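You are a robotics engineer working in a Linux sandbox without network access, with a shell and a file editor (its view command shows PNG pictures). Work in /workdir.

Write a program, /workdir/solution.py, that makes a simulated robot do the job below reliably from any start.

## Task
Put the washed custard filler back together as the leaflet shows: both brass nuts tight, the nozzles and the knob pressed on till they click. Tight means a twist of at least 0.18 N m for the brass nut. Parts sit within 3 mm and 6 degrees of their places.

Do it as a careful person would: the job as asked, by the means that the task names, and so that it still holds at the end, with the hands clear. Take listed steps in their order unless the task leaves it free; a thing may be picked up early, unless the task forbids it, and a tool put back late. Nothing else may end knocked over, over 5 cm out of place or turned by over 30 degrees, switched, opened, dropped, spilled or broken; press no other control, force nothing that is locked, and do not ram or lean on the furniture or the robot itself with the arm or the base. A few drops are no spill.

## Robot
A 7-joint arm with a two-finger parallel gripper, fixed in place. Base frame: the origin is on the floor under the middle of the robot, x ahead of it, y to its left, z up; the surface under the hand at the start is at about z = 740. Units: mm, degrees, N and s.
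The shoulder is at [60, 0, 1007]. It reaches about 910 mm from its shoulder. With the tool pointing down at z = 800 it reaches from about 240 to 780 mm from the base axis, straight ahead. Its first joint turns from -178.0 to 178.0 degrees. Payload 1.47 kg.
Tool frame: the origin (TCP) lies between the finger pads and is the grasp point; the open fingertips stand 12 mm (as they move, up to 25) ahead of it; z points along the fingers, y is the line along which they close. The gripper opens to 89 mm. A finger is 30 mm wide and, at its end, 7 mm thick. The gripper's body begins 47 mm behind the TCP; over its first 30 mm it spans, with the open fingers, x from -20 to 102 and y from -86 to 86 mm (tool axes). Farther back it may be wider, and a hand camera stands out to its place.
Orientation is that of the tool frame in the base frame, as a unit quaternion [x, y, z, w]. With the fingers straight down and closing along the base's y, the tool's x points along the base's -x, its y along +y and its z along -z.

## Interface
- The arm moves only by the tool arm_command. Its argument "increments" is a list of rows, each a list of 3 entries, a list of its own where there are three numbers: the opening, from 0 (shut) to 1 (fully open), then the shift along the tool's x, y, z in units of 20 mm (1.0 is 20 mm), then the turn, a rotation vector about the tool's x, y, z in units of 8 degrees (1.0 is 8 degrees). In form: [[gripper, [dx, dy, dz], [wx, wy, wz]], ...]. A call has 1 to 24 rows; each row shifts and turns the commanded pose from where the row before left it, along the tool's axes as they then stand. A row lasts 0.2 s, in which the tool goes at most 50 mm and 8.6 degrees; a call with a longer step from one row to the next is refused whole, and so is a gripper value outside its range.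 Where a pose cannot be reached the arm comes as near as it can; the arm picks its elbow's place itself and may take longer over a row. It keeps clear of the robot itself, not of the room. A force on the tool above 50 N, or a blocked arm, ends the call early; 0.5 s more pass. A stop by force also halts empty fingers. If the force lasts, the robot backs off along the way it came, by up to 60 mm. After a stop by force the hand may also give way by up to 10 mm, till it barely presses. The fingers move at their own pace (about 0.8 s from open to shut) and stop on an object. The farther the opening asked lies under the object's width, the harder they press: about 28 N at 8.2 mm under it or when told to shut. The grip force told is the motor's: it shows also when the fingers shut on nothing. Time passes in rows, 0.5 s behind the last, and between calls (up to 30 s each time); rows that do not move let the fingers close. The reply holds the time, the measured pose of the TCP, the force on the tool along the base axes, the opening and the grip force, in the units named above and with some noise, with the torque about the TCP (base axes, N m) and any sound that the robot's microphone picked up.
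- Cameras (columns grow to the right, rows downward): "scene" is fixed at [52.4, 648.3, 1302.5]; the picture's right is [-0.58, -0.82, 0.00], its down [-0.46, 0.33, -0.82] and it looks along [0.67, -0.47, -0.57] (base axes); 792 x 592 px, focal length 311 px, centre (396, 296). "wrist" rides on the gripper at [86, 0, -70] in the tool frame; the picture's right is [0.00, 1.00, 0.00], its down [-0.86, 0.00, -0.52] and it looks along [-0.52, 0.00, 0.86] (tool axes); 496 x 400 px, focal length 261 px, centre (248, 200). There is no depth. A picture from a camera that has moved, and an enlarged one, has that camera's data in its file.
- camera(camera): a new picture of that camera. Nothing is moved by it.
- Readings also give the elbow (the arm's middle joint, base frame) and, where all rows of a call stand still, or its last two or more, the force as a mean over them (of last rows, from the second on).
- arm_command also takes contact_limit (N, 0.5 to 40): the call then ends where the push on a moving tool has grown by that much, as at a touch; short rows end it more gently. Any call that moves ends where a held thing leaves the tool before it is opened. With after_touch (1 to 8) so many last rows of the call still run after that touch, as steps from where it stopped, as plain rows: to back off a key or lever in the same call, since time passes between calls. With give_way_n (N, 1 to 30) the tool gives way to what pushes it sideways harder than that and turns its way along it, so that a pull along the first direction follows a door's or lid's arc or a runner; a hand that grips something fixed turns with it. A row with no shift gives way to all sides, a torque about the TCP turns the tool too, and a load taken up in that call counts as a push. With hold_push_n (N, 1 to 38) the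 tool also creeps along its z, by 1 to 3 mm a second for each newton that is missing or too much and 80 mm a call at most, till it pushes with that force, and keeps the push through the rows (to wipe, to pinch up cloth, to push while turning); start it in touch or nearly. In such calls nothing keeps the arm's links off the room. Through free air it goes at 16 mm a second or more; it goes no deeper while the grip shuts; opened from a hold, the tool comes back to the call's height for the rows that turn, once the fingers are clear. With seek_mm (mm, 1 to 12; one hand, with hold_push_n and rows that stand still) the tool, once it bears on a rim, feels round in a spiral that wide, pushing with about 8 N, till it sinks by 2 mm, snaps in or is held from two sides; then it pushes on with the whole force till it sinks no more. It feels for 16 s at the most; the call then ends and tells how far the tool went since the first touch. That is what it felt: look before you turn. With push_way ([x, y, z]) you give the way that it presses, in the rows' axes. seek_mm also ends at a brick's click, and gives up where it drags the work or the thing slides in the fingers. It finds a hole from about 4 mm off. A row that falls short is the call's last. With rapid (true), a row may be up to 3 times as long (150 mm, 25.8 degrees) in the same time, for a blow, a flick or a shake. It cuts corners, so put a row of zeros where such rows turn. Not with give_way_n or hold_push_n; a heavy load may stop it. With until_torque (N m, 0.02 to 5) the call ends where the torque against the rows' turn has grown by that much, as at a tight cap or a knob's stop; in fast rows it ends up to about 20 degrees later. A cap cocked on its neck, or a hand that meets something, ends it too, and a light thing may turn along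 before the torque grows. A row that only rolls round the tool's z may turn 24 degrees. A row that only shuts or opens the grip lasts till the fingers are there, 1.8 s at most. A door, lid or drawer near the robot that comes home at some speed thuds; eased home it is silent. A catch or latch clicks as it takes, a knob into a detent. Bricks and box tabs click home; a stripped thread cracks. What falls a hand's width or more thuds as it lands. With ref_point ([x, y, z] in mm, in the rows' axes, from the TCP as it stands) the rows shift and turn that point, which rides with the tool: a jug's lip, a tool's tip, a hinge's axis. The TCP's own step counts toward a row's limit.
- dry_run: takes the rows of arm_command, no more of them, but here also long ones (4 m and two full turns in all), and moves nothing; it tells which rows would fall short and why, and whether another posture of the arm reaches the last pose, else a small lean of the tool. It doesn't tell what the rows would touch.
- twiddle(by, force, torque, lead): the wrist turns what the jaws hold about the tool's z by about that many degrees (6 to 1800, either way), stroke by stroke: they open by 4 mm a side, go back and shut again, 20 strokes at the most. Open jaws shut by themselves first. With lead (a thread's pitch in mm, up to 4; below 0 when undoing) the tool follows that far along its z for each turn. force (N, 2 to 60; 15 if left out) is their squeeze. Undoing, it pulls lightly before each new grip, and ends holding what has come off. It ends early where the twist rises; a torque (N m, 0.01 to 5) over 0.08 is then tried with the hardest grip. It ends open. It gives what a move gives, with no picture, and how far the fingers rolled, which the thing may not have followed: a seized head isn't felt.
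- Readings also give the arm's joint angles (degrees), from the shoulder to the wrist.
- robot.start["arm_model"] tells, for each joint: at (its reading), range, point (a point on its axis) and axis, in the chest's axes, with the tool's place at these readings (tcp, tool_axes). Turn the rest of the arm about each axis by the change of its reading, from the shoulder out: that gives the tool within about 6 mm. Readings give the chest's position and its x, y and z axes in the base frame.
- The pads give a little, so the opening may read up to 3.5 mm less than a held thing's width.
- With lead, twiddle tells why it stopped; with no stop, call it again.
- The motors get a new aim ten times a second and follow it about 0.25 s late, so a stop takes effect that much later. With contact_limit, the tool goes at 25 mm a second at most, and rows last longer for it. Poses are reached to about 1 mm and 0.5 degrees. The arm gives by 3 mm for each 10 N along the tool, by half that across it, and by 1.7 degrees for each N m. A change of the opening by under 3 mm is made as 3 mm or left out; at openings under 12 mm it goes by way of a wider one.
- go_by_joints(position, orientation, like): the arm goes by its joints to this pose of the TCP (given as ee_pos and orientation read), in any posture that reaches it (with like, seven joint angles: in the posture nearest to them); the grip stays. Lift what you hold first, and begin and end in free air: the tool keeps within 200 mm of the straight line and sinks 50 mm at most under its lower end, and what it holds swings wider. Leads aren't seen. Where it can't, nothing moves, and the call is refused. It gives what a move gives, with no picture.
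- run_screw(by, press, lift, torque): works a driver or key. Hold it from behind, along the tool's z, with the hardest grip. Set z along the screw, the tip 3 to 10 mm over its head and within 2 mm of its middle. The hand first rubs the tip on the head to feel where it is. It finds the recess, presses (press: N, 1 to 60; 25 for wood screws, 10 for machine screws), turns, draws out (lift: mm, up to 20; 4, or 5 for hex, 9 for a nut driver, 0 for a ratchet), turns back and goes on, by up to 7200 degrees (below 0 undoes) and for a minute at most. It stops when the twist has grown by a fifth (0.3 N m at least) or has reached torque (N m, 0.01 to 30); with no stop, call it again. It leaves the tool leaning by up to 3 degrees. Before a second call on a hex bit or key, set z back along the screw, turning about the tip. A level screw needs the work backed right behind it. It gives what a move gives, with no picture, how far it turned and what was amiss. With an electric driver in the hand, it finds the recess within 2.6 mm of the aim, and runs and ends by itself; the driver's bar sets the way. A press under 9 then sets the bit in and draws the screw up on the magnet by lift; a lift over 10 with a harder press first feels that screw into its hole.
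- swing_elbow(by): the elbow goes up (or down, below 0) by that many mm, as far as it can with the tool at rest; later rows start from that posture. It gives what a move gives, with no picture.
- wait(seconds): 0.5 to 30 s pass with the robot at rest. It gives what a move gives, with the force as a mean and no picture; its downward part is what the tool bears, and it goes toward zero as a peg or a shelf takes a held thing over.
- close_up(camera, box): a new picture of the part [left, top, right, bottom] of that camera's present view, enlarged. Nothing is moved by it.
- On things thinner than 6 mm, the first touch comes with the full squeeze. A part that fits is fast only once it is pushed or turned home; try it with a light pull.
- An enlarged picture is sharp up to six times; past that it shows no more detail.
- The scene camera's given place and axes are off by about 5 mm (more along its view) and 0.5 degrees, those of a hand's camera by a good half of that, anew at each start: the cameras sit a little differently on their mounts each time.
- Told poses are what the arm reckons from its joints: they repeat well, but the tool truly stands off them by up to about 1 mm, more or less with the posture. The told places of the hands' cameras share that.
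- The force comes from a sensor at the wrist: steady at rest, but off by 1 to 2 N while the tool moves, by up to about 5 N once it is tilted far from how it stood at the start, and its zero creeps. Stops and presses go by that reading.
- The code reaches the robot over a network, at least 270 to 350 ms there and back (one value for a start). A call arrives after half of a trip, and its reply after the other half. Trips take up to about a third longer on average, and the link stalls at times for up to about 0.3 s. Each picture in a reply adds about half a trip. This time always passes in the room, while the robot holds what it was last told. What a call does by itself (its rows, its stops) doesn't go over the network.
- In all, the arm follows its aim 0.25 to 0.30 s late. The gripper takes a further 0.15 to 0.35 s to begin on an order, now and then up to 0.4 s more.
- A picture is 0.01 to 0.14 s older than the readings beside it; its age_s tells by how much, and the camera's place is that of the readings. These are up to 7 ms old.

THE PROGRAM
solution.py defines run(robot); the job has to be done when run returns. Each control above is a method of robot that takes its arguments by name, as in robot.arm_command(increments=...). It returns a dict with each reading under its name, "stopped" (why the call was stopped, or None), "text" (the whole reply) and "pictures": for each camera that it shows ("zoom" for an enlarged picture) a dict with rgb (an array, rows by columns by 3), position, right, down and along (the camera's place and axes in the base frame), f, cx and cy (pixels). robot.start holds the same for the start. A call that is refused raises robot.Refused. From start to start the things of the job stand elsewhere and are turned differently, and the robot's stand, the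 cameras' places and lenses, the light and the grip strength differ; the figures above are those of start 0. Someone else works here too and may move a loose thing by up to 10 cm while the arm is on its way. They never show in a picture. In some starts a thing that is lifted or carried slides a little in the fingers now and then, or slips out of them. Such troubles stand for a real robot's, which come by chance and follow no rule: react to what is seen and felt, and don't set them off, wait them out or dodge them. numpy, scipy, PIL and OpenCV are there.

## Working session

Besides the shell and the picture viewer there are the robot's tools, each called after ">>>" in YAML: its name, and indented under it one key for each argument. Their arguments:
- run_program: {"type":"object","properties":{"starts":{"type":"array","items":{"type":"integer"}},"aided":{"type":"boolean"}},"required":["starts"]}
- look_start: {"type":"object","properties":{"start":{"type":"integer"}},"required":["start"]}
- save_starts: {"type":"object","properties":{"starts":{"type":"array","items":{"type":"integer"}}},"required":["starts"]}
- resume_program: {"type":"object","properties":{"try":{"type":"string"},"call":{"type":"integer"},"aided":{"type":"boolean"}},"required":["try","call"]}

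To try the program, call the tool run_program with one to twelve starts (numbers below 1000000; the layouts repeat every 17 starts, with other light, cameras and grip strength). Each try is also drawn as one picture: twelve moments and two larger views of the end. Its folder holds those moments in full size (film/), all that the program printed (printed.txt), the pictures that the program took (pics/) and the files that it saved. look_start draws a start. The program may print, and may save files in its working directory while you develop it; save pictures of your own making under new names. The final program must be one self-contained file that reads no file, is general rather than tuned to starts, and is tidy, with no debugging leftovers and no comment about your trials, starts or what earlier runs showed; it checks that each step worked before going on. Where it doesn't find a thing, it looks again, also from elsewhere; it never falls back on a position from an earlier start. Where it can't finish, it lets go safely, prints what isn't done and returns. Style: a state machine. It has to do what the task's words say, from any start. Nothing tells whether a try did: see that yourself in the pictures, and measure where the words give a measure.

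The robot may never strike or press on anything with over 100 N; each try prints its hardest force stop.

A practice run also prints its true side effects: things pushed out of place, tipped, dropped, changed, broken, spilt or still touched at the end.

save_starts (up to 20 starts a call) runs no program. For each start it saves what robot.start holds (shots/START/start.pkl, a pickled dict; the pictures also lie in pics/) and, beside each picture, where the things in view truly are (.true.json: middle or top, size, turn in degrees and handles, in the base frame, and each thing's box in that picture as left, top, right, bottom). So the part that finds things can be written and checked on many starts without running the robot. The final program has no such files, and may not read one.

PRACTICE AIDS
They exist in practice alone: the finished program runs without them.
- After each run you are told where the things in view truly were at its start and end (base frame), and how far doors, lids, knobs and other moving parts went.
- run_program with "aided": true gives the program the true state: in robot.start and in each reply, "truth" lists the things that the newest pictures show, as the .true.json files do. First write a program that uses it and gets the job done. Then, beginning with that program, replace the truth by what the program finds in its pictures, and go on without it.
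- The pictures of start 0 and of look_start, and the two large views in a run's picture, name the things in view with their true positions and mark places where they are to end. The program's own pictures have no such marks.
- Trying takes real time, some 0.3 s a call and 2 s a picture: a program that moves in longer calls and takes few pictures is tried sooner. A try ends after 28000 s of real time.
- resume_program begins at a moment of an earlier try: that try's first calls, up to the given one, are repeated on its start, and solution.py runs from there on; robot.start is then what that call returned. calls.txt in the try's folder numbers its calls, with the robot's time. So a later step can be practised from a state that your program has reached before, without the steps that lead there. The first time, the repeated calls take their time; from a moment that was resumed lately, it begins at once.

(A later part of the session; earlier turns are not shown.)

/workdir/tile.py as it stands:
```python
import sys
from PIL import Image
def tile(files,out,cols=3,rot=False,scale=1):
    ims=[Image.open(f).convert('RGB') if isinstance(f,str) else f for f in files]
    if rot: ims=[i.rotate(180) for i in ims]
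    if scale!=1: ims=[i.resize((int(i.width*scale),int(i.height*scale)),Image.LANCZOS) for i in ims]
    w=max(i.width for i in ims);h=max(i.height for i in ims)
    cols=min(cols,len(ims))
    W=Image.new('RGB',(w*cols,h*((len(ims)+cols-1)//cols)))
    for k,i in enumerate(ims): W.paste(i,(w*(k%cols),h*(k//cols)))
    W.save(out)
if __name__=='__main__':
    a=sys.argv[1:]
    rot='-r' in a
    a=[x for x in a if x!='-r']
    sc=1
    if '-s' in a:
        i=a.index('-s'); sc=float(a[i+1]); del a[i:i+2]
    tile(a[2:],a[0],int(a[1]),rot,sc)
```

```bash
cd /workdir; ls runs/004_start0; head -c 5000 runs/004_start0/printed.txt
```

```text
calls.txt
d.pkl
film
film.png
pics
printed.txt
solution.py
/workdir/runs/004_start0 2 True
j 3.8 [510.1, 20.3, 939.3] [1.0, 0.0, -0.001, 0.001] [-0.1, 0.3, -0.2] [-0.06, -0.01, -0.01] 88.8 0.1 [11.2, -1.8, -8.5, 123.7, -0.5, 58.2, 2.9] None
still 5.2 [509.9, 20.2, 940.0] [1.0, 0.002, 0.0, 0.001] [0.0, 0.5, 0.1] [-0.08, 0.01, 0.0] 88.8 0.1 [11.2, -2.0, -8.5, 123.8, -0.5, 58.2, 2.8] None
dict_keys(['stopped', 'text', 'clock', 'ee_pos', 'orientation', 'contact_force', 'mean force', 'torque', 'gripper_width', 'grasp_force', 'joint angles', 'elbow', "joints allow a turn about the tool's z of", 'chest position', 'chest axes', 'pictures']) dict_keys([]) clock: 5.2
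ee_pos: [509.9, 20.2, 940.0]
orientation: [1.0, 0.002, 0.0, 0.001]
contact_force: [0.0, 0.5, 0.1]
mean force: [-0.05, 0.5, 0.01]
torque: [-0.08, 0.01, 0.0]
gripper_width: 88.8
grasp_force: 0.1
joint angles: [11.2, -2.0, -8.5, 123.8, -0.5, 58.2, 2.8]
elbow: [102.9, 1.1, 1302.0]
joints allow a turn about the tool's z of: [170.0, -170.0]
chest position: [-0.1, 0.2, 1007.0]
chest axes: [[1.0, 0.0, 0.0], [0.0, 1.0, 0.0], [0.0, 0.0, 1.0]]
fix 6.3 [509.9, 20.2, 940.0] [1.0, -0.003, 0.0, 0.001] [0.1, 0.5, 0.1] [-0.1, 0.03, 0.0] 88.8 0.1 [11.2, -2.0, -8.4, 123.8, -0.5, 58.2, 3.3] None
fix 7.4 [510.6, 19.5, 940.1] [1.0, 0.002, 0.003, -0.003] [0.0, 0.0, 0.0] [-0.01, 0.02, 0.0] 88.8 0.1 [11.0, -2.0, -8.6, 123.9, -0.1, 57.8, 2.3] None
fix 8.5 [509.7, 20.1, 939.9] [1.0, 0.002, 0.0, 0.001] [0.0, 0.1, 0.0] [-0.03, 0.0, 0.02] 88.8 0.0 [11.2, -2.0, -8.4, 123.8, -0.5, 58.2, 2.8] None
yaw 9.6 [510.0, 19.8, 939.9] [1.0, -0.003, -0.004, -0.001] [0.0, 0.1, 0.0] [-0.03, 0.0, 0.0] 88.8 0.1 [11.1, -1.7, -8.5, 123.3, -0.1, 58.7, 3.0] None
wait 10.9 [509.9, 20.0, 939.9] [1.0, -0.003, -0.004, -0.001] [0.1, 0.1, 0.0] [-0.03, 0.02, 0.0] 88.8 0.1 [11.1, -1.7, -8.5, 123.3, -0.1, 58.7, 3.0] None
yaw 15.0 [509.7, 20.1, 939.7] [0.707, 0.707, -0.001, 0.0] [0.1, 0.2, 0.0] [-0.04, 0.03, 0.0] 88.8 0.0 [11.7, -1.9, -9.0, 123.7, -0.4, 58.3, -87.1] None
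wait 16.4 [509.8, 20.2, 939.7] [0.708, 0.706, -0.001, 0.0] [0.0, 0.2, 0.0] [-0.04, 0.0, 0.01] 88.8 0.1 [11.7, -1.9, -9.0, 123.7, -0.4, 58.3, -86.9] None
yaw 19.7 [509.7, 20.3, 939.6] [0.339, 0.941, -0.001, 0.0] [0.2, 0.2, -0.2] [-0.04, 0.05, 0.01] 88.8 0.0 [12.2, -2.0, -9.4, 123.8, -0.5, 58.1, -137.4] None
wait 21.0 [509.8, 20.3, 939.6] [0.34, 0.941, -0.001, 0.0] [0.2, 0.4, -0.2] [-0.06, 0.05, 0.0] 88.8 0.0 [12.2, -2.0, -9.4, 123.8, -0.5, 58.1, -137.3] None
yaw 26.3 [509.9, 19.6, 939.6] [1.0, -0.001, 0.001, 0.001] [0.2, 0.2, 0.2] [-0.04, 0.02, 0.01] 88.8 0.1 [8.9, -2.0, -6.2, 124.0, -0.4, 58.0, 2.9] None
wait 27.6 [509.9, 19.6, 939.6] [1.0, 0.001, 0.001, 0.001] [0.1, 0.3, 0.1] [-0.06, 0.01, 0.01] 88.8 0.1 [8.9, -2.0, -6.3, 124.0, -0.4, 57.9, 2.7] None
yaw 31.7 [509.8, 20.1, 939.9] [-0.706, 0.708, 0.0, 0.002] [0.1, 0.0, 0.0] [-0.02, 0.02, 0.01] 88.8 0.1 [6.8, -2.1, -4.3, 124.0, 0.1, 57.9, 92.7] None
wait 33.1 [509.7, 20.0, 939.9] [-0.707, 0.707, 0.0, 0.003] [0.0, 0.0, 0.0] [-0.01, 0.01, 0.01] 88.8 0.0 [6.9, -2.1, -4.3, 124.0, 0.1, 57.9, 92.5] None
yaw 36.4 [509.7, 20.0, 939.7] [-0.339, 0.941, -0.001, -0.002] [0.1, 0.0, 0.1] [-0.01, 0.02, 0.0] 88.8 0.0 [5.8, -1.9, -3.1, 123.8, -0.3, 58.2, 143.3] None
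wait 37.7 [509.6, 20.0, 939.8] [-0.34, 0.941, -0.001, 0.0] [0.2, 0.0, -0.1] [-0.01, 0.03, 0.0] 88.8 0.0 [5.8, -2.0, -3.1, 123.8, -0.3, 58.2, 143.2] None
t 35.458035945892334
 41.2 [399.5, 130.1, 901.4] [0.709, -0.705, 0.001, 0.0] [0.4, 0.1, 0.2] [-0.01, 0.08, 0.01] 88.8 0.0 [19.8, -15.4, 1.2, 144.4, 0.2, 51.0, 110.5] None
 43.6 [399.7, 119.9, 799.5] [0.953, -0.304, -0.004, -0.001] [0.3, 0.0, -0.1] [-0.01, 0.05, 0.0] 88.8 0.2 [23.3, -1.7, -4.0, 151.0, 0.5, 30.9, 54.2] None
g 45.7 [399.5, 120.0, 775.0] [0.954, -0.299, 0.0, 0.0] [0.0, 0.1, 0.0] [-0.02, 0.0, 0.01] 88.8 0.0 [23.3, 2.7, -3.8, 151.7, 0.4, 25.6, 54.0] None
touch 50.9 [400.8, 119.5, 754.3] [0.954, -0.3, 0.002, 0.001] [0.1, 0.3, 0.5] [-0.07, -0.01, -0.01] 88.8 0.0 [23.2, 6.9, -3.6, 151.6, 0.8, 21.3, 53.8] stopped in row 17: the force on the tool changed by as much as was asked; the commanded pose now lies on the row's line, as far along as the tool got
wait 52.3 [399.9, 120.1, 754.6] [0.954, -0.299, 0.0, 0.0] [0.1, 0.2, 0.3] [-0.07, -0.03, -0.01] 88.8 0.0 [23.2, 6.8, -3.5, 151.7, 1.0, 21.5, 53.6] None
g 55.4 [400.2, 120.4, 774.3] [0.954, -0.299, 0.001, 0.0] [0.0, 0.4, 0.1] [-0.06, 0.01, 0.01] 70.8 0.0 [23.3, 3.0, -3.7, 151.6, 0.3, 25.4, 54.1] None
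touch 59.4 [400.3, 120.2, 758.5] [0.954, -0.299, 0.0, 0.0] [0.1, 0.2, 0.4] [-0.03, 0.01, 0.0] 70.8 0.1 [23.1, 6.1, -3.5, 151.6, 0.9, 22.3, 53.7] stopped in row 13: the force on the tool changed by as much as was asked; the commanded pose now lies on the row's line, as far along as the tool got
wait 60.7 [400.3, 120.2, 758.5] [0.954, -0.299, 0.001, 0.0] [0.0, 0.2, 0.3] [-0.04, -0.01, -0.01] 70.8 0.1 [23.1, 6.1, -3.5, 151.7, 0.9, 22.2, 53.7] None
g 63.9 [399.6, 120.3, 774.4] [0.954, -0.3, 0.003, 0.001] [-0.1, 0.3, 0.1] [-0.07, 0.01, 0.0] 58.0 0.0 [23.1, 2.8, -3.5, 151.9, -0.1, 25.2, 54.7] None
touch 67.4 [399.8, 
```

```bash
cd /workdir; grep ^wait runs/004_start0/printed.txt | tail -7 | cut -c1-130; python3 -c "
import pickle
from PIL import Image
from tile import tile
D=pickle.load(open('runs/004_start0/d.pkl','rb'))
F=[Image.fromarray(d['rgb']) for d in D if d['tag']=='finger']
tile([F[0],F[3],F[6]]+[Image.fromarray(d['rgb']) for d in D if d['tag']=='base'][0:6:2],'pics/a.png',3)
tile([Image.fromarray(d['rgb']) for d in D if d['tag']=='fingerside'],'pics/b.png',2)
"
```

```text
wait 52.3 [399.9, 120.1, 754.6] [0.954, -0.299, 0.0, 0.0] [0.1, 0.2, 0.3] [-0.07, -0.03, -0.01] 88.8 0.0 [23.2, 6.8, -3.5, 151.7, 
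wait 60.7 [400.3, 120.2, 758.5] [0.954, -0.299, 0.001, 0.0] [0.0, 0.2, 0.3] [-0.04, -0.01, -0.01] 70.8 0.1 [23.1, 6.1, -3.5, 151.7
wait 68.8 [400.0, 120.2, 761.6] [0.954, -0.3, -0.002, 0.0] [-0.1, 0.2, 0.1] [-0.05, -0.02, 0.0] 58.0 0.1 [22.8, 5.5, -3.2, 151.6, 
wait 77.1 [399.9, 119.6, 764.4] [0.954, -0.3, -0.002, -0.001] [0.2, 0.0, 0.2] [-0.01, 0.03, 0.0] 40.0 0.1 [22.8, 4.9, -3.3, 151.6,
wait 84.7 [400.4, 120.6, 765.1] [0.954, -0.3, -0.002, 0.0] [-0.2, -0.1, 0.1] [-0.01, -0.02, 0.0] 26.8 0.0 [22.9, 4.8, -3.3, 151.5,
wait 92.2 [400.5, 120.4, 765.3] [0.954, -0.3, -0.002, -0.001] [0.2, 0.1, -0.2] [-0.04, 0.02, 0.01] 18.0 0.1 [22.8, 4.8, -3.3, 151.
wait 100.4 [400.3, 120.1, 764.5] [0.954, -0.3, 0.002, 0.001] [-0.1, 0.2, 0.2] [-0.02, 0.0, 0.01] 0.0 22.8 [23.0, 4.9, -3.3, 151.7,
```

View /workdir/pics/a.png

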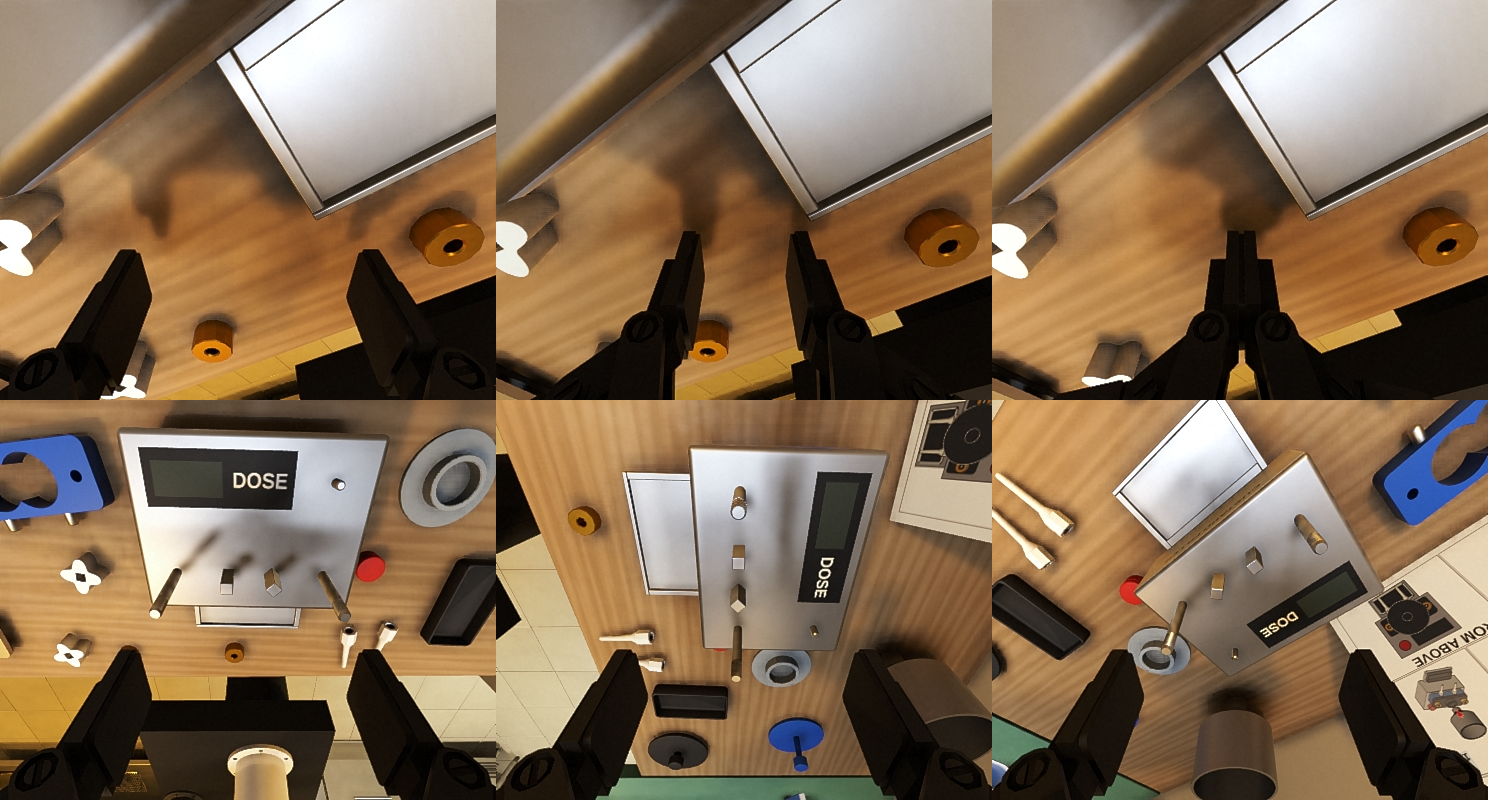

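View /workdir/pics/b.png

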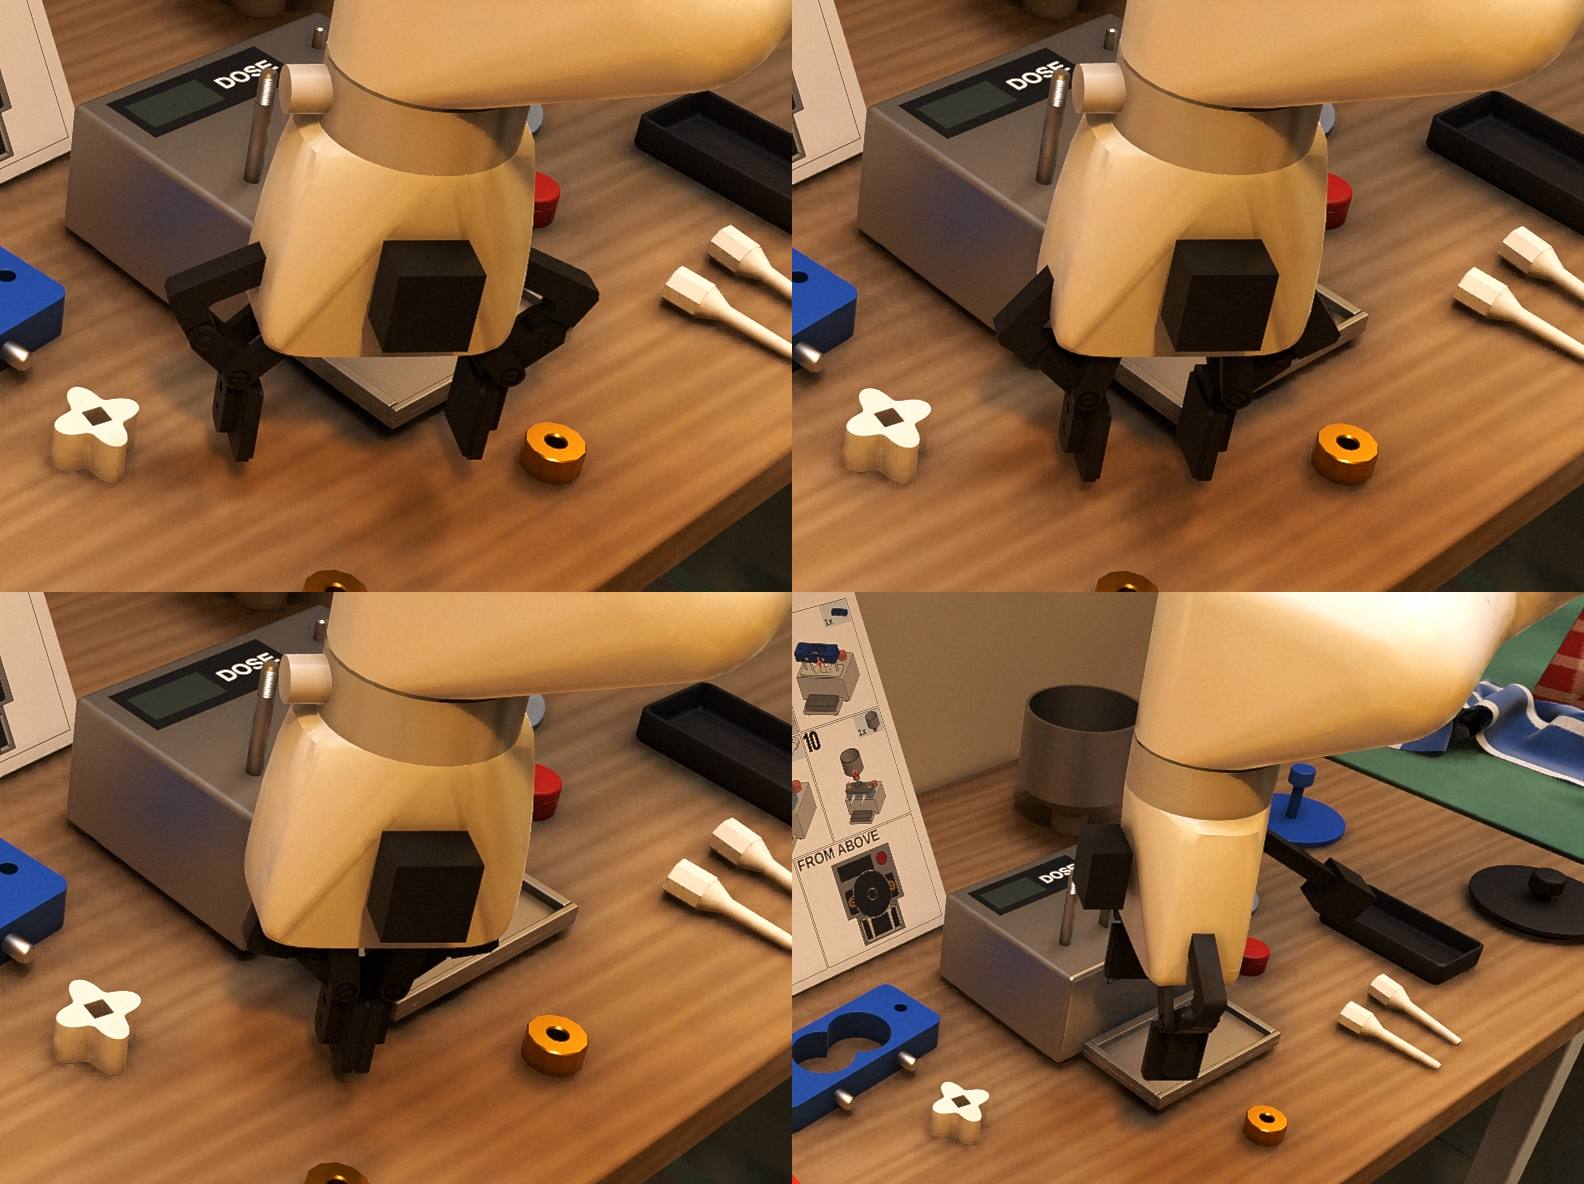

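```bash
cd /workdir; mkdir -p src; cat > src/10_geometry.py <<'E'
import cv2
import numpy as np
from scipy import ndimage
from scipy.spatial.transform import Rotation

TABLE = 740.0
SHOULDER = np.array([60.0, 0.0, 1007.0])
EYE = np.array([86.0, 0.0, -70.0])
FULL_OPENING = 88.9
UP = np.array([0.0, 0.0, 1.0])


# ---------------------------------------------------------------- poses (4 x 4, mm and degrees)

def shift(x=0.0, y=0.0, z=0.0):
    pose = np.eye(4)
    pose[:3, 3] = x, y, z
    return pose


def turn(x=0.0, y=0.0, z=0.0):
    pose = np.eye(4)
    pose[:3, :3] = cv2.Rodrigues(np.radians([x, y, z]))[0]
    return pose


def inverse(pose):
    out = np.eye(4)
    out[:3, :3] = pose[:3, :3].T
    out[:3, 3] = -pose[:3, 3] @ pose[:3, :3]
    return out


def carry(pose, points):
    return np.asarray(points, float) @ pose[:3, :3].T + pose[:3, 3]


def rotvec(pose):
    return Rotation.from_matrix(pose[:3, :3]).as_rotvec(degrees=True)


def length(v):
    return np.linalg.norm(v, axis=-1)


def unit(v):
    v = np.asarray(v, float)
    return v / (length(v)[..., None] + 1e-12)


def wrap(angle, period=360.0):
    return (angle + period / 2) % period - period / 2


def heading(v):
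    return float(np.degrees(np.arctan2(v[1], v[0])))


def angle_between(a, b):
    return float(np.degrees(np.arccos(np.clip(unit(a) @ unit(b), -1, 1))))


def swing(a, b):
    """The shortest turn that takes direction a to direction b."""
    return turn(*unit(np.cross(a, b)) * angle_between(a, b))


def about(point, rotation):
    return shift(*point) @ rotation @ shift(*-np.asarray(point, float))


def to_polar(pose):
    """A tool pose as bearing, radius, height, lean (two numbers) and roll, seen from the shoulder."""
    offset = pose[:3, 3] - SHOULDER
    local = turn(z=-heading(offset)) @ pose
    lean = swing(-UP, local[:3, 2])
    roll = heading((inverse(lean) @ local)[:3, 0])
    return np.array([heading(offset), length(offset[:2]), pose[2, 3], *rotvec(lean)[:2], roll])


def from_polar(polar):
    bearing, radius, height, lean_x, lean_y, roll = polar
    return (shift(*SHOULDER[:2]) @ turn(z=bearing) @ shift(radius, 0, height)
            @ turn(lean_x, lean_y) @ turn(z=roll) @ turn(x=180))

E
cat > dev/arm0.py <<'E'
import pickle, time
class A:
    def __init__(s,robot):
        s.r=robot; s.take(robot.start); s.g=1.0; s.aim=s.pose.copy(); s.D=[]
        p=robot.start['pictures'].get('wrist'); 
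        s.eye=shift(*EYE)@turn(y=-31.1)@turn(z=90)
    def take(s,r):
        s.last=r; s.pose=shift(*r['ee_pos']); s.pose[:3,:3]=Rotation.from_quat(r['orientation']).as_matrix(); return r
    def rows(s,poses):
        out=[];a=s.aim
        for b in poses:
            d=inverse(a)@b; out.append([s.g,(d[:3,3]/20).tolist(),(rotvec(d)/8).tolist()]); a=b
        return out
    def follow(s,poses,**kw):
        for i in range(0,len(poses),24):
            r=s.take(s.r.arm_command(increments=s.rows(poses[i:i+24]),**kw))
            s.aim=poses[i:i+24][-1]
            if r['stopped']:
                print('STOP',r['stopped']); s.aim=s.pose.copy(); return False
        return True
    def travel(s,b,hold=1):
        a=to_polar(s.aim); j=-s.last['joint angles'][6]; a[5]=j+wrap(a[5]-j)
        b=np.asarray(b,float)
        for n in range(1,200):
            P=[from_polar(a+(b-a)*i/n) for i in range(n+1)]
            ds=[inverse(x)@y for x,y in zip(P,P[1:])]
            if max(length(d[:3,3]) for d in ds)<48 and max(length(rotvec(d)) for d in ds)<8.4: break
        return s.follow(P[1:]+[P[-1]]*hold)
    def show(s,tag=''):
        r=s.last; print(tag,r['clock'],r['ee_pos'],r['joint angles'],r['stopped'])
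    def snap(s,tag,P=None,size=None):
        if P is None: p=s.r.camera(camera='wrist')['pictures']['wrist']
        else:
            c=carry(inverse(s.pose@s.eye),P); u=248+261*c[0]/c[2]; v=200+261*c[1]/c[2]
            h=np.clip(size/c[2]*261/2,33,200); w=h*1.24; u=np.clip(u,w,496-w); v=np.clip(v,h,400-h)
            p=s.r.close_up(camera='wrist',box=[float(x) for x in (u-w,v-h,u+w,v+h)])['pictures']['zoom']
        p=dict(p); p.update(tag=tag,pose=s.pose,w=s.last['gripper_width']); s.D.append(p)
    def scene(s,tag,P,size):
        p=s.r.start['pictures']['scene']; d=np.asarray(P)-p['position']; z=d@p['along']
        u=396+p['f']*(d@p['right'])/z; v=296+p['f']*(d@p['down'])/z; h=max(49,size/z*p['f']/2); w=h*792/592
        p=dict(s.r.close_up(camera='scene',box=[float(x) for x in (u-w,v-h,u+w,v+h)])['pictures']['zoom']); p.update(tag=tag,pose=s.pose,w=s.last['gripper_width']); s.D.append(p)
E
cat src/10_geometry.py dev/arm0.py - > solution.py <<'E'
def run(robot):
    t0=time.time(); a=A(robot); T=robot.start['truth']
    b0=heading(np.array(T[0]['centre'])-SHOULDER)
    for k in (-2,-1,0,1,2):
        a.travel([b0+26*k,540,1070,0,-31,0]); a.snap('survey')
    for i,t in sorted(enumerate(T),key=lambda t:-heading(np.array(t[1]['centre'])-SHOULDER)):
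        c=np.array(t['centre']); az=heading(c-SHOULDER); r=length((c-SHOULDER)[:2]); s=max(t['size'])
        if t['name'] in ('hopper','pump cover','follower plate','hopper lid','custard filler base','drip tray','filling nozzle'):
            a.travel([az,r-20,1000,0,-28,0]); a.snap(i,c,s*1.2+40)
            if t['name'] in ('hopper','follower plate','hopper lid'): a.scene(('s',i),c,s*1.2)
            if t['name']=='custard filler base':
                for roll in (0,90,150,175,190,205,0):
                    a.travel([az,r,960,0,0,roll]); a.show(roll)
    pickle.dump((T,a.D),open('d.pkl','wb')); print(t0%10000,time.time()%10000)
E
```

```text
(no output)
```

>>> run_program:
  starts: [0,4,8,9]
  aided: true

```text
start 0: the program ran to its end; ended at 63 s after 38 calls; force stops 0; side effects: none; picture: runs/005_start0/film.png
truly, at the start (base frame, mm): custard filler base middle [501.0, 19.0, 809.0], turned -92.0 degrees; wear plate middle [388.0, 401.0, 756.0], turned -93.0 degrees; pump gasket middle [478.0, 396.0, 755.0], turned -93.0 degrees; pump cover middle [568.0, 391.0, 765.0], turned -93.0 degrees; pump housing middle [558.0, 224.0, 752.0], turned -85.0 degrees; lobe rotor middle [361.0, 251.0, 751.0], turned 105.0 degrees; lobe rotor middle [473.0, 197.0, 751.0], turned 168.0 degrees; hopper middle [712.0, -157.0, 800.0], turned 28.0 degrees; follower plate middle [598.0, -330.0, 769.0], turned -77.0 degrees; hopper lid middle [389.0, -374.0, 757.0], turned -37.0 degrees; drip tray middle [428.0, -232.0, 750.0], turned -3.0 degrees; brass nut middle [348.0, 184.0, 747.0], turned 75.0 degrees; filling nozzle middle [356.0, -109.0, 747.0], turned -83.0 degrees; brass nut middle [352.0, 40.0, 747.0], turned 51.0 degrees; filling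 nozzle middle [363.0, -152.0, 747.0], turned -94.0 degrees; dose knob middle [478.0, -109.0, 749.0], turned 13.0 degrees
truly, at the end (base frame, mm): custard filler base middle [501.0, 19.0, 809.0], turned -92.0 degrees; wear plate middle [388.0, 401.0, 756.0], turned -93.0 degrees; pump gasket middle [478.0, 396.0, 755.0], turned -93.0 degrees; pump cover middle [568.0, 391.0, 765.0], turned -93.0 degrees; pump housing middle [558.0, 224.0, 752.0], turned -85.0 degrees; lobe rotor middle [361.0, 251.0, 751.0], turned 105.0 degrees; lobe rotor middle [473.0, 197.0, 751.0], turned 168.0 degrees; hopper middle [712.0, -157.0, 800.0], turned 28.0 degrees; follower plate middle [598.0, -330.0, 769.0], turned -77.0 degrees; hopper lid middle [389.0, -374.0, 757.0], turned -37.0 degrees; drip tray middle [428.0, -232.0, 750.0], turned -3.0 degrees; brass nut middle [348.0, 184.0, 747.0], turned 75.0 degrees; filling nozzle middle [356.0, -109.0, 747.0], turned -83.0 degrees; brass nut middle [352.0, 40.0, 747.0], turned 51.0 degrees; filling nozzle middle [363.0, -152.0, 747.0], turned -94.0 degrees; dose knob middle [478.0, -109.0, 749.0], turned 13.0 degrees
0 27.5 [501.3, 18.8, 960.1] [31.9, -5.5, -28.5, 123.5, -3.3, 61.2, 2.6] None
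90 30.8 [501.0, 19.1, 960.1] [34.1, -5.5, -30.8, 123.4, -2.9, 61.4, -87.6] None
150 33.5 [501.6, 19.3, 960.0] [35.8, -5.3, -32.4, 123.1, -3.1, 61.7, -147.2] None
175 35.1 [501.2, 18.8, 960.1] [36.4, -5.6, -33.1, 123.3, -3.3, 61.5, -172.2] None
190 36.8 [501.3, 18.8, 960.7] [80.4, -18.0, -72.3, 122.8, -19.0, 64.1, -174.7] None
205 38.3 [501.5, 18.9, 960.6] [92.7, -37.3, -76.6, 120.9, -37.8, 73.1, -175.1] None
0 45.3 [501.5, 19.0, 960.6] [59.1, -8.3, -54.5, 123.2, -7.6, 61.9, 6.0] None
3042.3630216121674 3110.9536426067352

start 4: the program ran to its end; ended at 61 s after 38 calls; force stops 0; side effects: none; picture: runs/005_start4/film.png
truly, at the start (base frame, mm): custard filler base middle [465.0, 337.0, 809.0], turned -45.0 degrees; wear plate middle [67.0, 517.0, 756.0], turned -49.0 degrees; pump gasket middle [135.0, 576.0, 755.0], turned -49.0 degrees; pump cover middle [230.0, 660.0, 763.0], turned -52.0 degrees; pump housing middle [363.0, 511.0, 752.0], turned -49.0 degrees; lobe rotor middle [304.0, 393.0, 751.0], turned -81.0 degrees; lobe rotor middle [322.0, 261.0, 751.0], turned -131.0 degrees; hopper middle [610.0, 231.0, 805.0], turned -41.0 degrees; follower plate middle [705.0, 42.0, 769.0], turned -128.0 degrees; hopper lid middle [648.0, -106.0, 757.0], turned 17.0 degrees; drip tray middle [552.0, 68.0, 750.0], turned 37.0 degrees; brass nut middle [160.0, 436.0, 747.0], turned -118.0 degrees; filling nozzle middle [461.0, 139.0, 747.0], turned -35.0 degrees; brass nut middle [213.0, 384.0, 747.0], turned 4.0 degrees; filling nozzle middle [488.0, 90.0, 747.0], turned -49.0 degrees; dose knob middle [404.0, 179.0, 749.0], turned 83.0 degrees
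truly, at the end (base frame, mm): custard filler base middle [465.0, 337.0, 809.0], turned -45.0 degrees; wear plate middle [67.0, 517.0, 756.0], turned -49.0 degrees; pump gasket middle [135.0, 576.0, 755.0], turned -49.0 degrees; pump cover middle [230.0, 660.0, 763.0], turned -52.0 degrees; pump housing middle [363.0, 511.0, 752.0], turned -49.0 degrees; lobe rotor middle [304.0, 393.0, 751.0], turned -81.0 degrees; lobe rotor middle [322.0, 261.0, 751.0], turned -131.0 degrees; hopper middle [610.0, 231.0, 805.0], turned -41.0 degrees; follower plate middle [705.0, 42.0, 769.0], turned -128.0 degrees; hopper lid middle [648.0, -106.0, 757.0], turned 17.0 degrees; drip tray middle [552.0, 68.0, 750.0], turned 37.0 degrees; brass nut middle [160.0, 436.0, 747.0], turned -118.0 degrees; filling nozzle middle [461.0, 139.0, 747.0], turned -35.0 degrees; brass nut middle [213.0, 384.0, 747.0], turned 4.0 degrees; filling nozzle middle [488.0, 90.0, 747.0], turned -49.0 degrees; dose knob middle [404.0, 179.0, 749.0], turned 83.0 degrees
0 27.0 [464.6, 337.0, 960.6] [34.6, 11.1, 5.5, 104.3, -1.1, 64.6, 0.8] None
90 30.3 [464.7, 337.4, 960.7] [27.0, 11.4, 13.8, 104.3, -2.9, 64.6, -88.0] None
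150 33.1 [464.4, 337.6, 960.8] [21.9, 11.7, 19.5, 104.3, -4.1, 64.7, -146.9] None
175 34.8 [465.0, 337.2, 960.6] [19.6, 11.9, 21.9, 104.2, -4.7, 64.8, -171.5] None
190 36.4 [465.6, 337.2, 960.9] [-15.5, 22.1, 63.8, 103.4, -21.6, 67.8, -174.7] None
205 37.8 [465.2, 337.3, 961.0] [-25.5, 43.2, 86.0, 101.3, -44.0, 78.9, -175.3] None
0 44.8 [464.9, 338.0, 960.7] [-4.2, 16.5, 49.2, 103.7, -13.6, 66.0, 9.7] None
3041.5401315689087 3107.74209856987

start 8: the program ran to its end; ended at 63 s after 37 calls; force stops 0; side effects: none; picture: runs/005_start8/film.png
truly, at the start (base frame, mm): custard filler base middle [409.0, 350.0, 809.0], turned 141.0 degrees; wear plate middle [49.0, 527.0, 756.0], turned -39.0 degrees; pump gasket middle [105.0, 597.0, 755.0], turned -39.0 degrees; pump cover middle [162.0, 667.0, 765.0], turned -39.0 degrees; pump housing middle [293.0, 528.0, 752.0], turned -59.0 degrees; lobe rotor middle [248.0, 391.0, 751.0], turned 110.0 degrees; lobe rotor middle [174.0, 477.0, 751.0], turned -17.0 degrees; hopper middle [745.0, 339.0, 791.0], turned 114.0 degrees; follower plate middle [770.0, 164.0, 769.0], turned 13.0 degrees; hopper lid middle [584.0, 22.0, 757.0], turned 133.0 degrees; drip tray middle [502.0, 101.0, 750.0], turned 55.0 degrees; brass nut middle [340.0, 203.0, 747.0], turned -45.0 degrees; filling nozzle middle [419.0, 170.0, 747.0], turned -32.0 degrees; brass nut middle [228.0, 309.0, 747.0], turned -63.0 degrees; filling nozzle middle [473.0, 159.0, 747.0], turned -45.0 degrees; dose knob middle [574.0, 440.0, 749.0], turned 66.0 degrees
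truly, at the end (base frame, mm): custard filler base middle [409.0, 350.0, 809.0], turned 141.0 degrees; wear plate middle [49.0, 527.0, 756.0], turned -39.0 degrees; pump gasket middle [105.0, 597.0, 755.0], turned -39.0 degrees; pump cover middle [162.0, 667.0, 765.0], turned -39.0 degrees; pump housing middle [293.0, 528.0, 752.0], turned -59.0 degrees; lobe rotor middle [248.0, 391.0, 751.0], turned 110.0 degrees; lobe rotor middle [174.0, 477.0, 751.0], turned -17.0 degrees; hopper middle [745.0, 339.0, 791.0], turned 114.0 degrees; follower plate middle [770.0, 164.0, 769.0], turned 13.0 degrees; hopper lid middle [584.0, 22.0, 757.0], turned 133.0 degrees; drip tray middle [502.0, 101.0, 750.0], turned 55.0 degrees; brass nut middle [340.0, 203.0, 747.0], turned -45.0 degrees; filling nozzle middle [419.0, 170.0, 747.0], turned -32.0 degrees; brass nut middle [228.0, 309.0, 747.0], turned -63.0 degrees; filling nozzle middle [473.0, 159.0, 747.0], turned -45.0 degrees; dose knob middle [574.0, 440.0, 749.0], turned 66.0 degrees
0 25.1 [409.4, 350.0, 961.0] [59.9, 5.4, -15.3, 111.7, 1.5, 63.3, -1.0] None
90 28.3 [409.1, 349.7, 961.4] [54.0, 4.9, -9.2, 112.2, 0.9, 62.7, -90.5] None
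150 31.0 [409.2, 350.3, 961.1] [50.3, 5.0, -5.3, 112.0, 0.4, 62.9, -150.1] None
175 32.6 [409.1, 350.4, 961.0] [48.8, 4.9, -3.8, 112.1, 0.3, 62.8, -175.1] None
190 36.0 [408.9, 350.5, 961.0] [-27.3, 51.3, 97.0, 108.1, -51.3, 84.0, -153.8] None
205 37.4 [409.1, 350.0, 960.8] [-27.0, 53.7, 98.1, 107.9, -53.2, 85.8, -167.7] None
0 44.5 [409.5, 350.0, 961.2] [-20.4, 13.6, 70.3, 111.5, -14.3, 64.5, 10.6] None
3044.5695810317993 3110.1529343128204

start 9: the program ran to its end; ended at 59 s after 38 calls; force stops 0; side effects: none; picture: runs/005_start9/film.png
truly, at the start (base frame, mm): custard filler base middle [458.0, 340.0, 809.0], turned -48.0 degrees; wear plate middle [82.0, 494.0, 756.0], turned -45.0 degrees; pump gasket middle [145.0, 558.0, 755.0], turned -45.0 degrees; pump cover middle [209.0, 621.0, 765.0], turned -45.0 degrees; pump housing middle [333.0, 483.0, 752.0], turned -41.0 degrees; lobe rotor middle [392.0, 534.0, 751.0], turned -45.0 degrees; lobe rotor middle [302.0, 373.0, 751.0], turned -113.0 degrees; hopper middle [666.0, 105.0, 792.0], turned 10.0 degrees; follower plate middle [771.0, 109.0, 769.0], turned 32.0 degrees; hopper lid middle [647.0, -24.0, 757.0], turned -140.0 degrees; drip tray middle [555.0, 52.0, 750.0], turned 43.0 degrees; brass nut middle [225.0, 320.0, 747.0], turned -162.0 degrees; filling nozzle middle [467.0, 138.0, 747.0], turned -43.0 degrees; brass nut middle [309.0, 285.0, 747.0], turned -106.0 degrees; filling nozzle middle [508.0, 100.0, 747.0], turned -53.0 degrees; dose knob middle [325.0, 219.0, 749.0], turned 18.0 degrees
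truly, at the end (base frame, mm): custard filler base middle [458.0, 340.0, 809.0], turned -48.0 degrees; wear plate middle [82.0, 494.0, 756.0], turned -45.0 degrees; pump gasket middle [145.0, 558.0, 755.0], turned -45.0 degrees; pump cover middle [209.0, 621.0, 765.0], turned -45.0 degrees; pump housing middle [333.0, 483.0, 752.0], turned -41.0 degrees; lobe rotor middle [392.0, 534.0, 751.0], turned -45.0 degrees; lobe rotor middle [302.0, 373.0, 751.0], turned -113.0 degrees; hopper middle [666.0, 105.0, 792.0], turned 10.0 degrees; follower plate middle [771.0, 109.0, 769.0], turned 32.0 degrees; hopper lid middle [647.0, -24.0, 757.0], turned -140.0 degrees; drip tray middle [555.0, 52.0, 750.0], turned 43.0 degrees; brass nut middle [225.0, 320.0, 747.0], turned -162.0 degrees; filling nozzle middle [467.0, 138.0, 747.0], turned -43.0 degrees; brass nut middle [309.0, 285.0, 747.0], turned -106.0 degrees; filling nozzle middle [508.0, 100.0, 747.0], turned -53.0 degrees; dose knob middle [325.0, 219.0, 749.0], turned 18.0 degrees
0 26.2 [458.2, 339.8, 960.4] [23.4, 11.0, 18.4, 105.2, -3.7, 64.3, 2.8] None
90 29.5 [458.9, 339.9, 960.1] [16.2, 11.7, 26.2, 105.1, -5.6, 64.4, -86.0] None
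150 32.2 [458.9, 340.0, 960.5] [14.4, 11.9, 28.3, 105.0, -6.0, 64.6, -145.8] None
175 33.8 [458.5, 340.0, 960.4] [12.1, 12.1, 30.8, 105.0, -6.7, 64.7, -170.2] None
190 35.3 [458.8, 340.0, 960.0] [-15.7, 21.6, 64.4, 104.2, -21.2, 67.6, -174.8] None
205 36.7 [459.2, 340.0, 960.2] [-25.6, 42.6, 86.2, 102.2, -43.7, 78.4, -175.4] None
0 43.7 [458.7, 339.5, 960.8] [-4.7, 15.5, 49.9, 104.9, -12.9, 65.4, 9.1] None
3043.8800213336945 3107.0200872421265
```

```bash
cd /workdir; ls runs
```

```text
002_start0
003_start0
004_start0
005_start0
005_start4
005_start8
005_start9
```

```bash
cd /workdir; python3 -c "
import pickle
from PIL import Image
from tile import tile
L=[];S=[];W=[]
for s in (0,4,8,9):
    T,D=pickle.load(open(f'runs/005_start{s}/d.pkl','rb'))
    if s in (8,): S+=[Image.fromarray(d['rgb']) for d in D if d['tag']=='survey'][::-1]
    for d in D:
        if isinstance(d['tag'],tuple) and (T[d['tag'][1]]['name']=='hopper' or s==0): L.append(Image.fromarray(d['rgb']).resize((594,444)))
        if isinstance(d['tag'],int) and ((T[d['tag']]['name']=='hopper') or (T[d['tag']]['name']=='pump cover' and s in (0,4)) or (T[d['tag']]['name']=='follower plate' and s==0)): S.append(Image.fromarray(d['rgb']))
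tile(L,'pics/a.png',3);tile(S,'pics/b.png',4)
"
```

```text
(no output)
```

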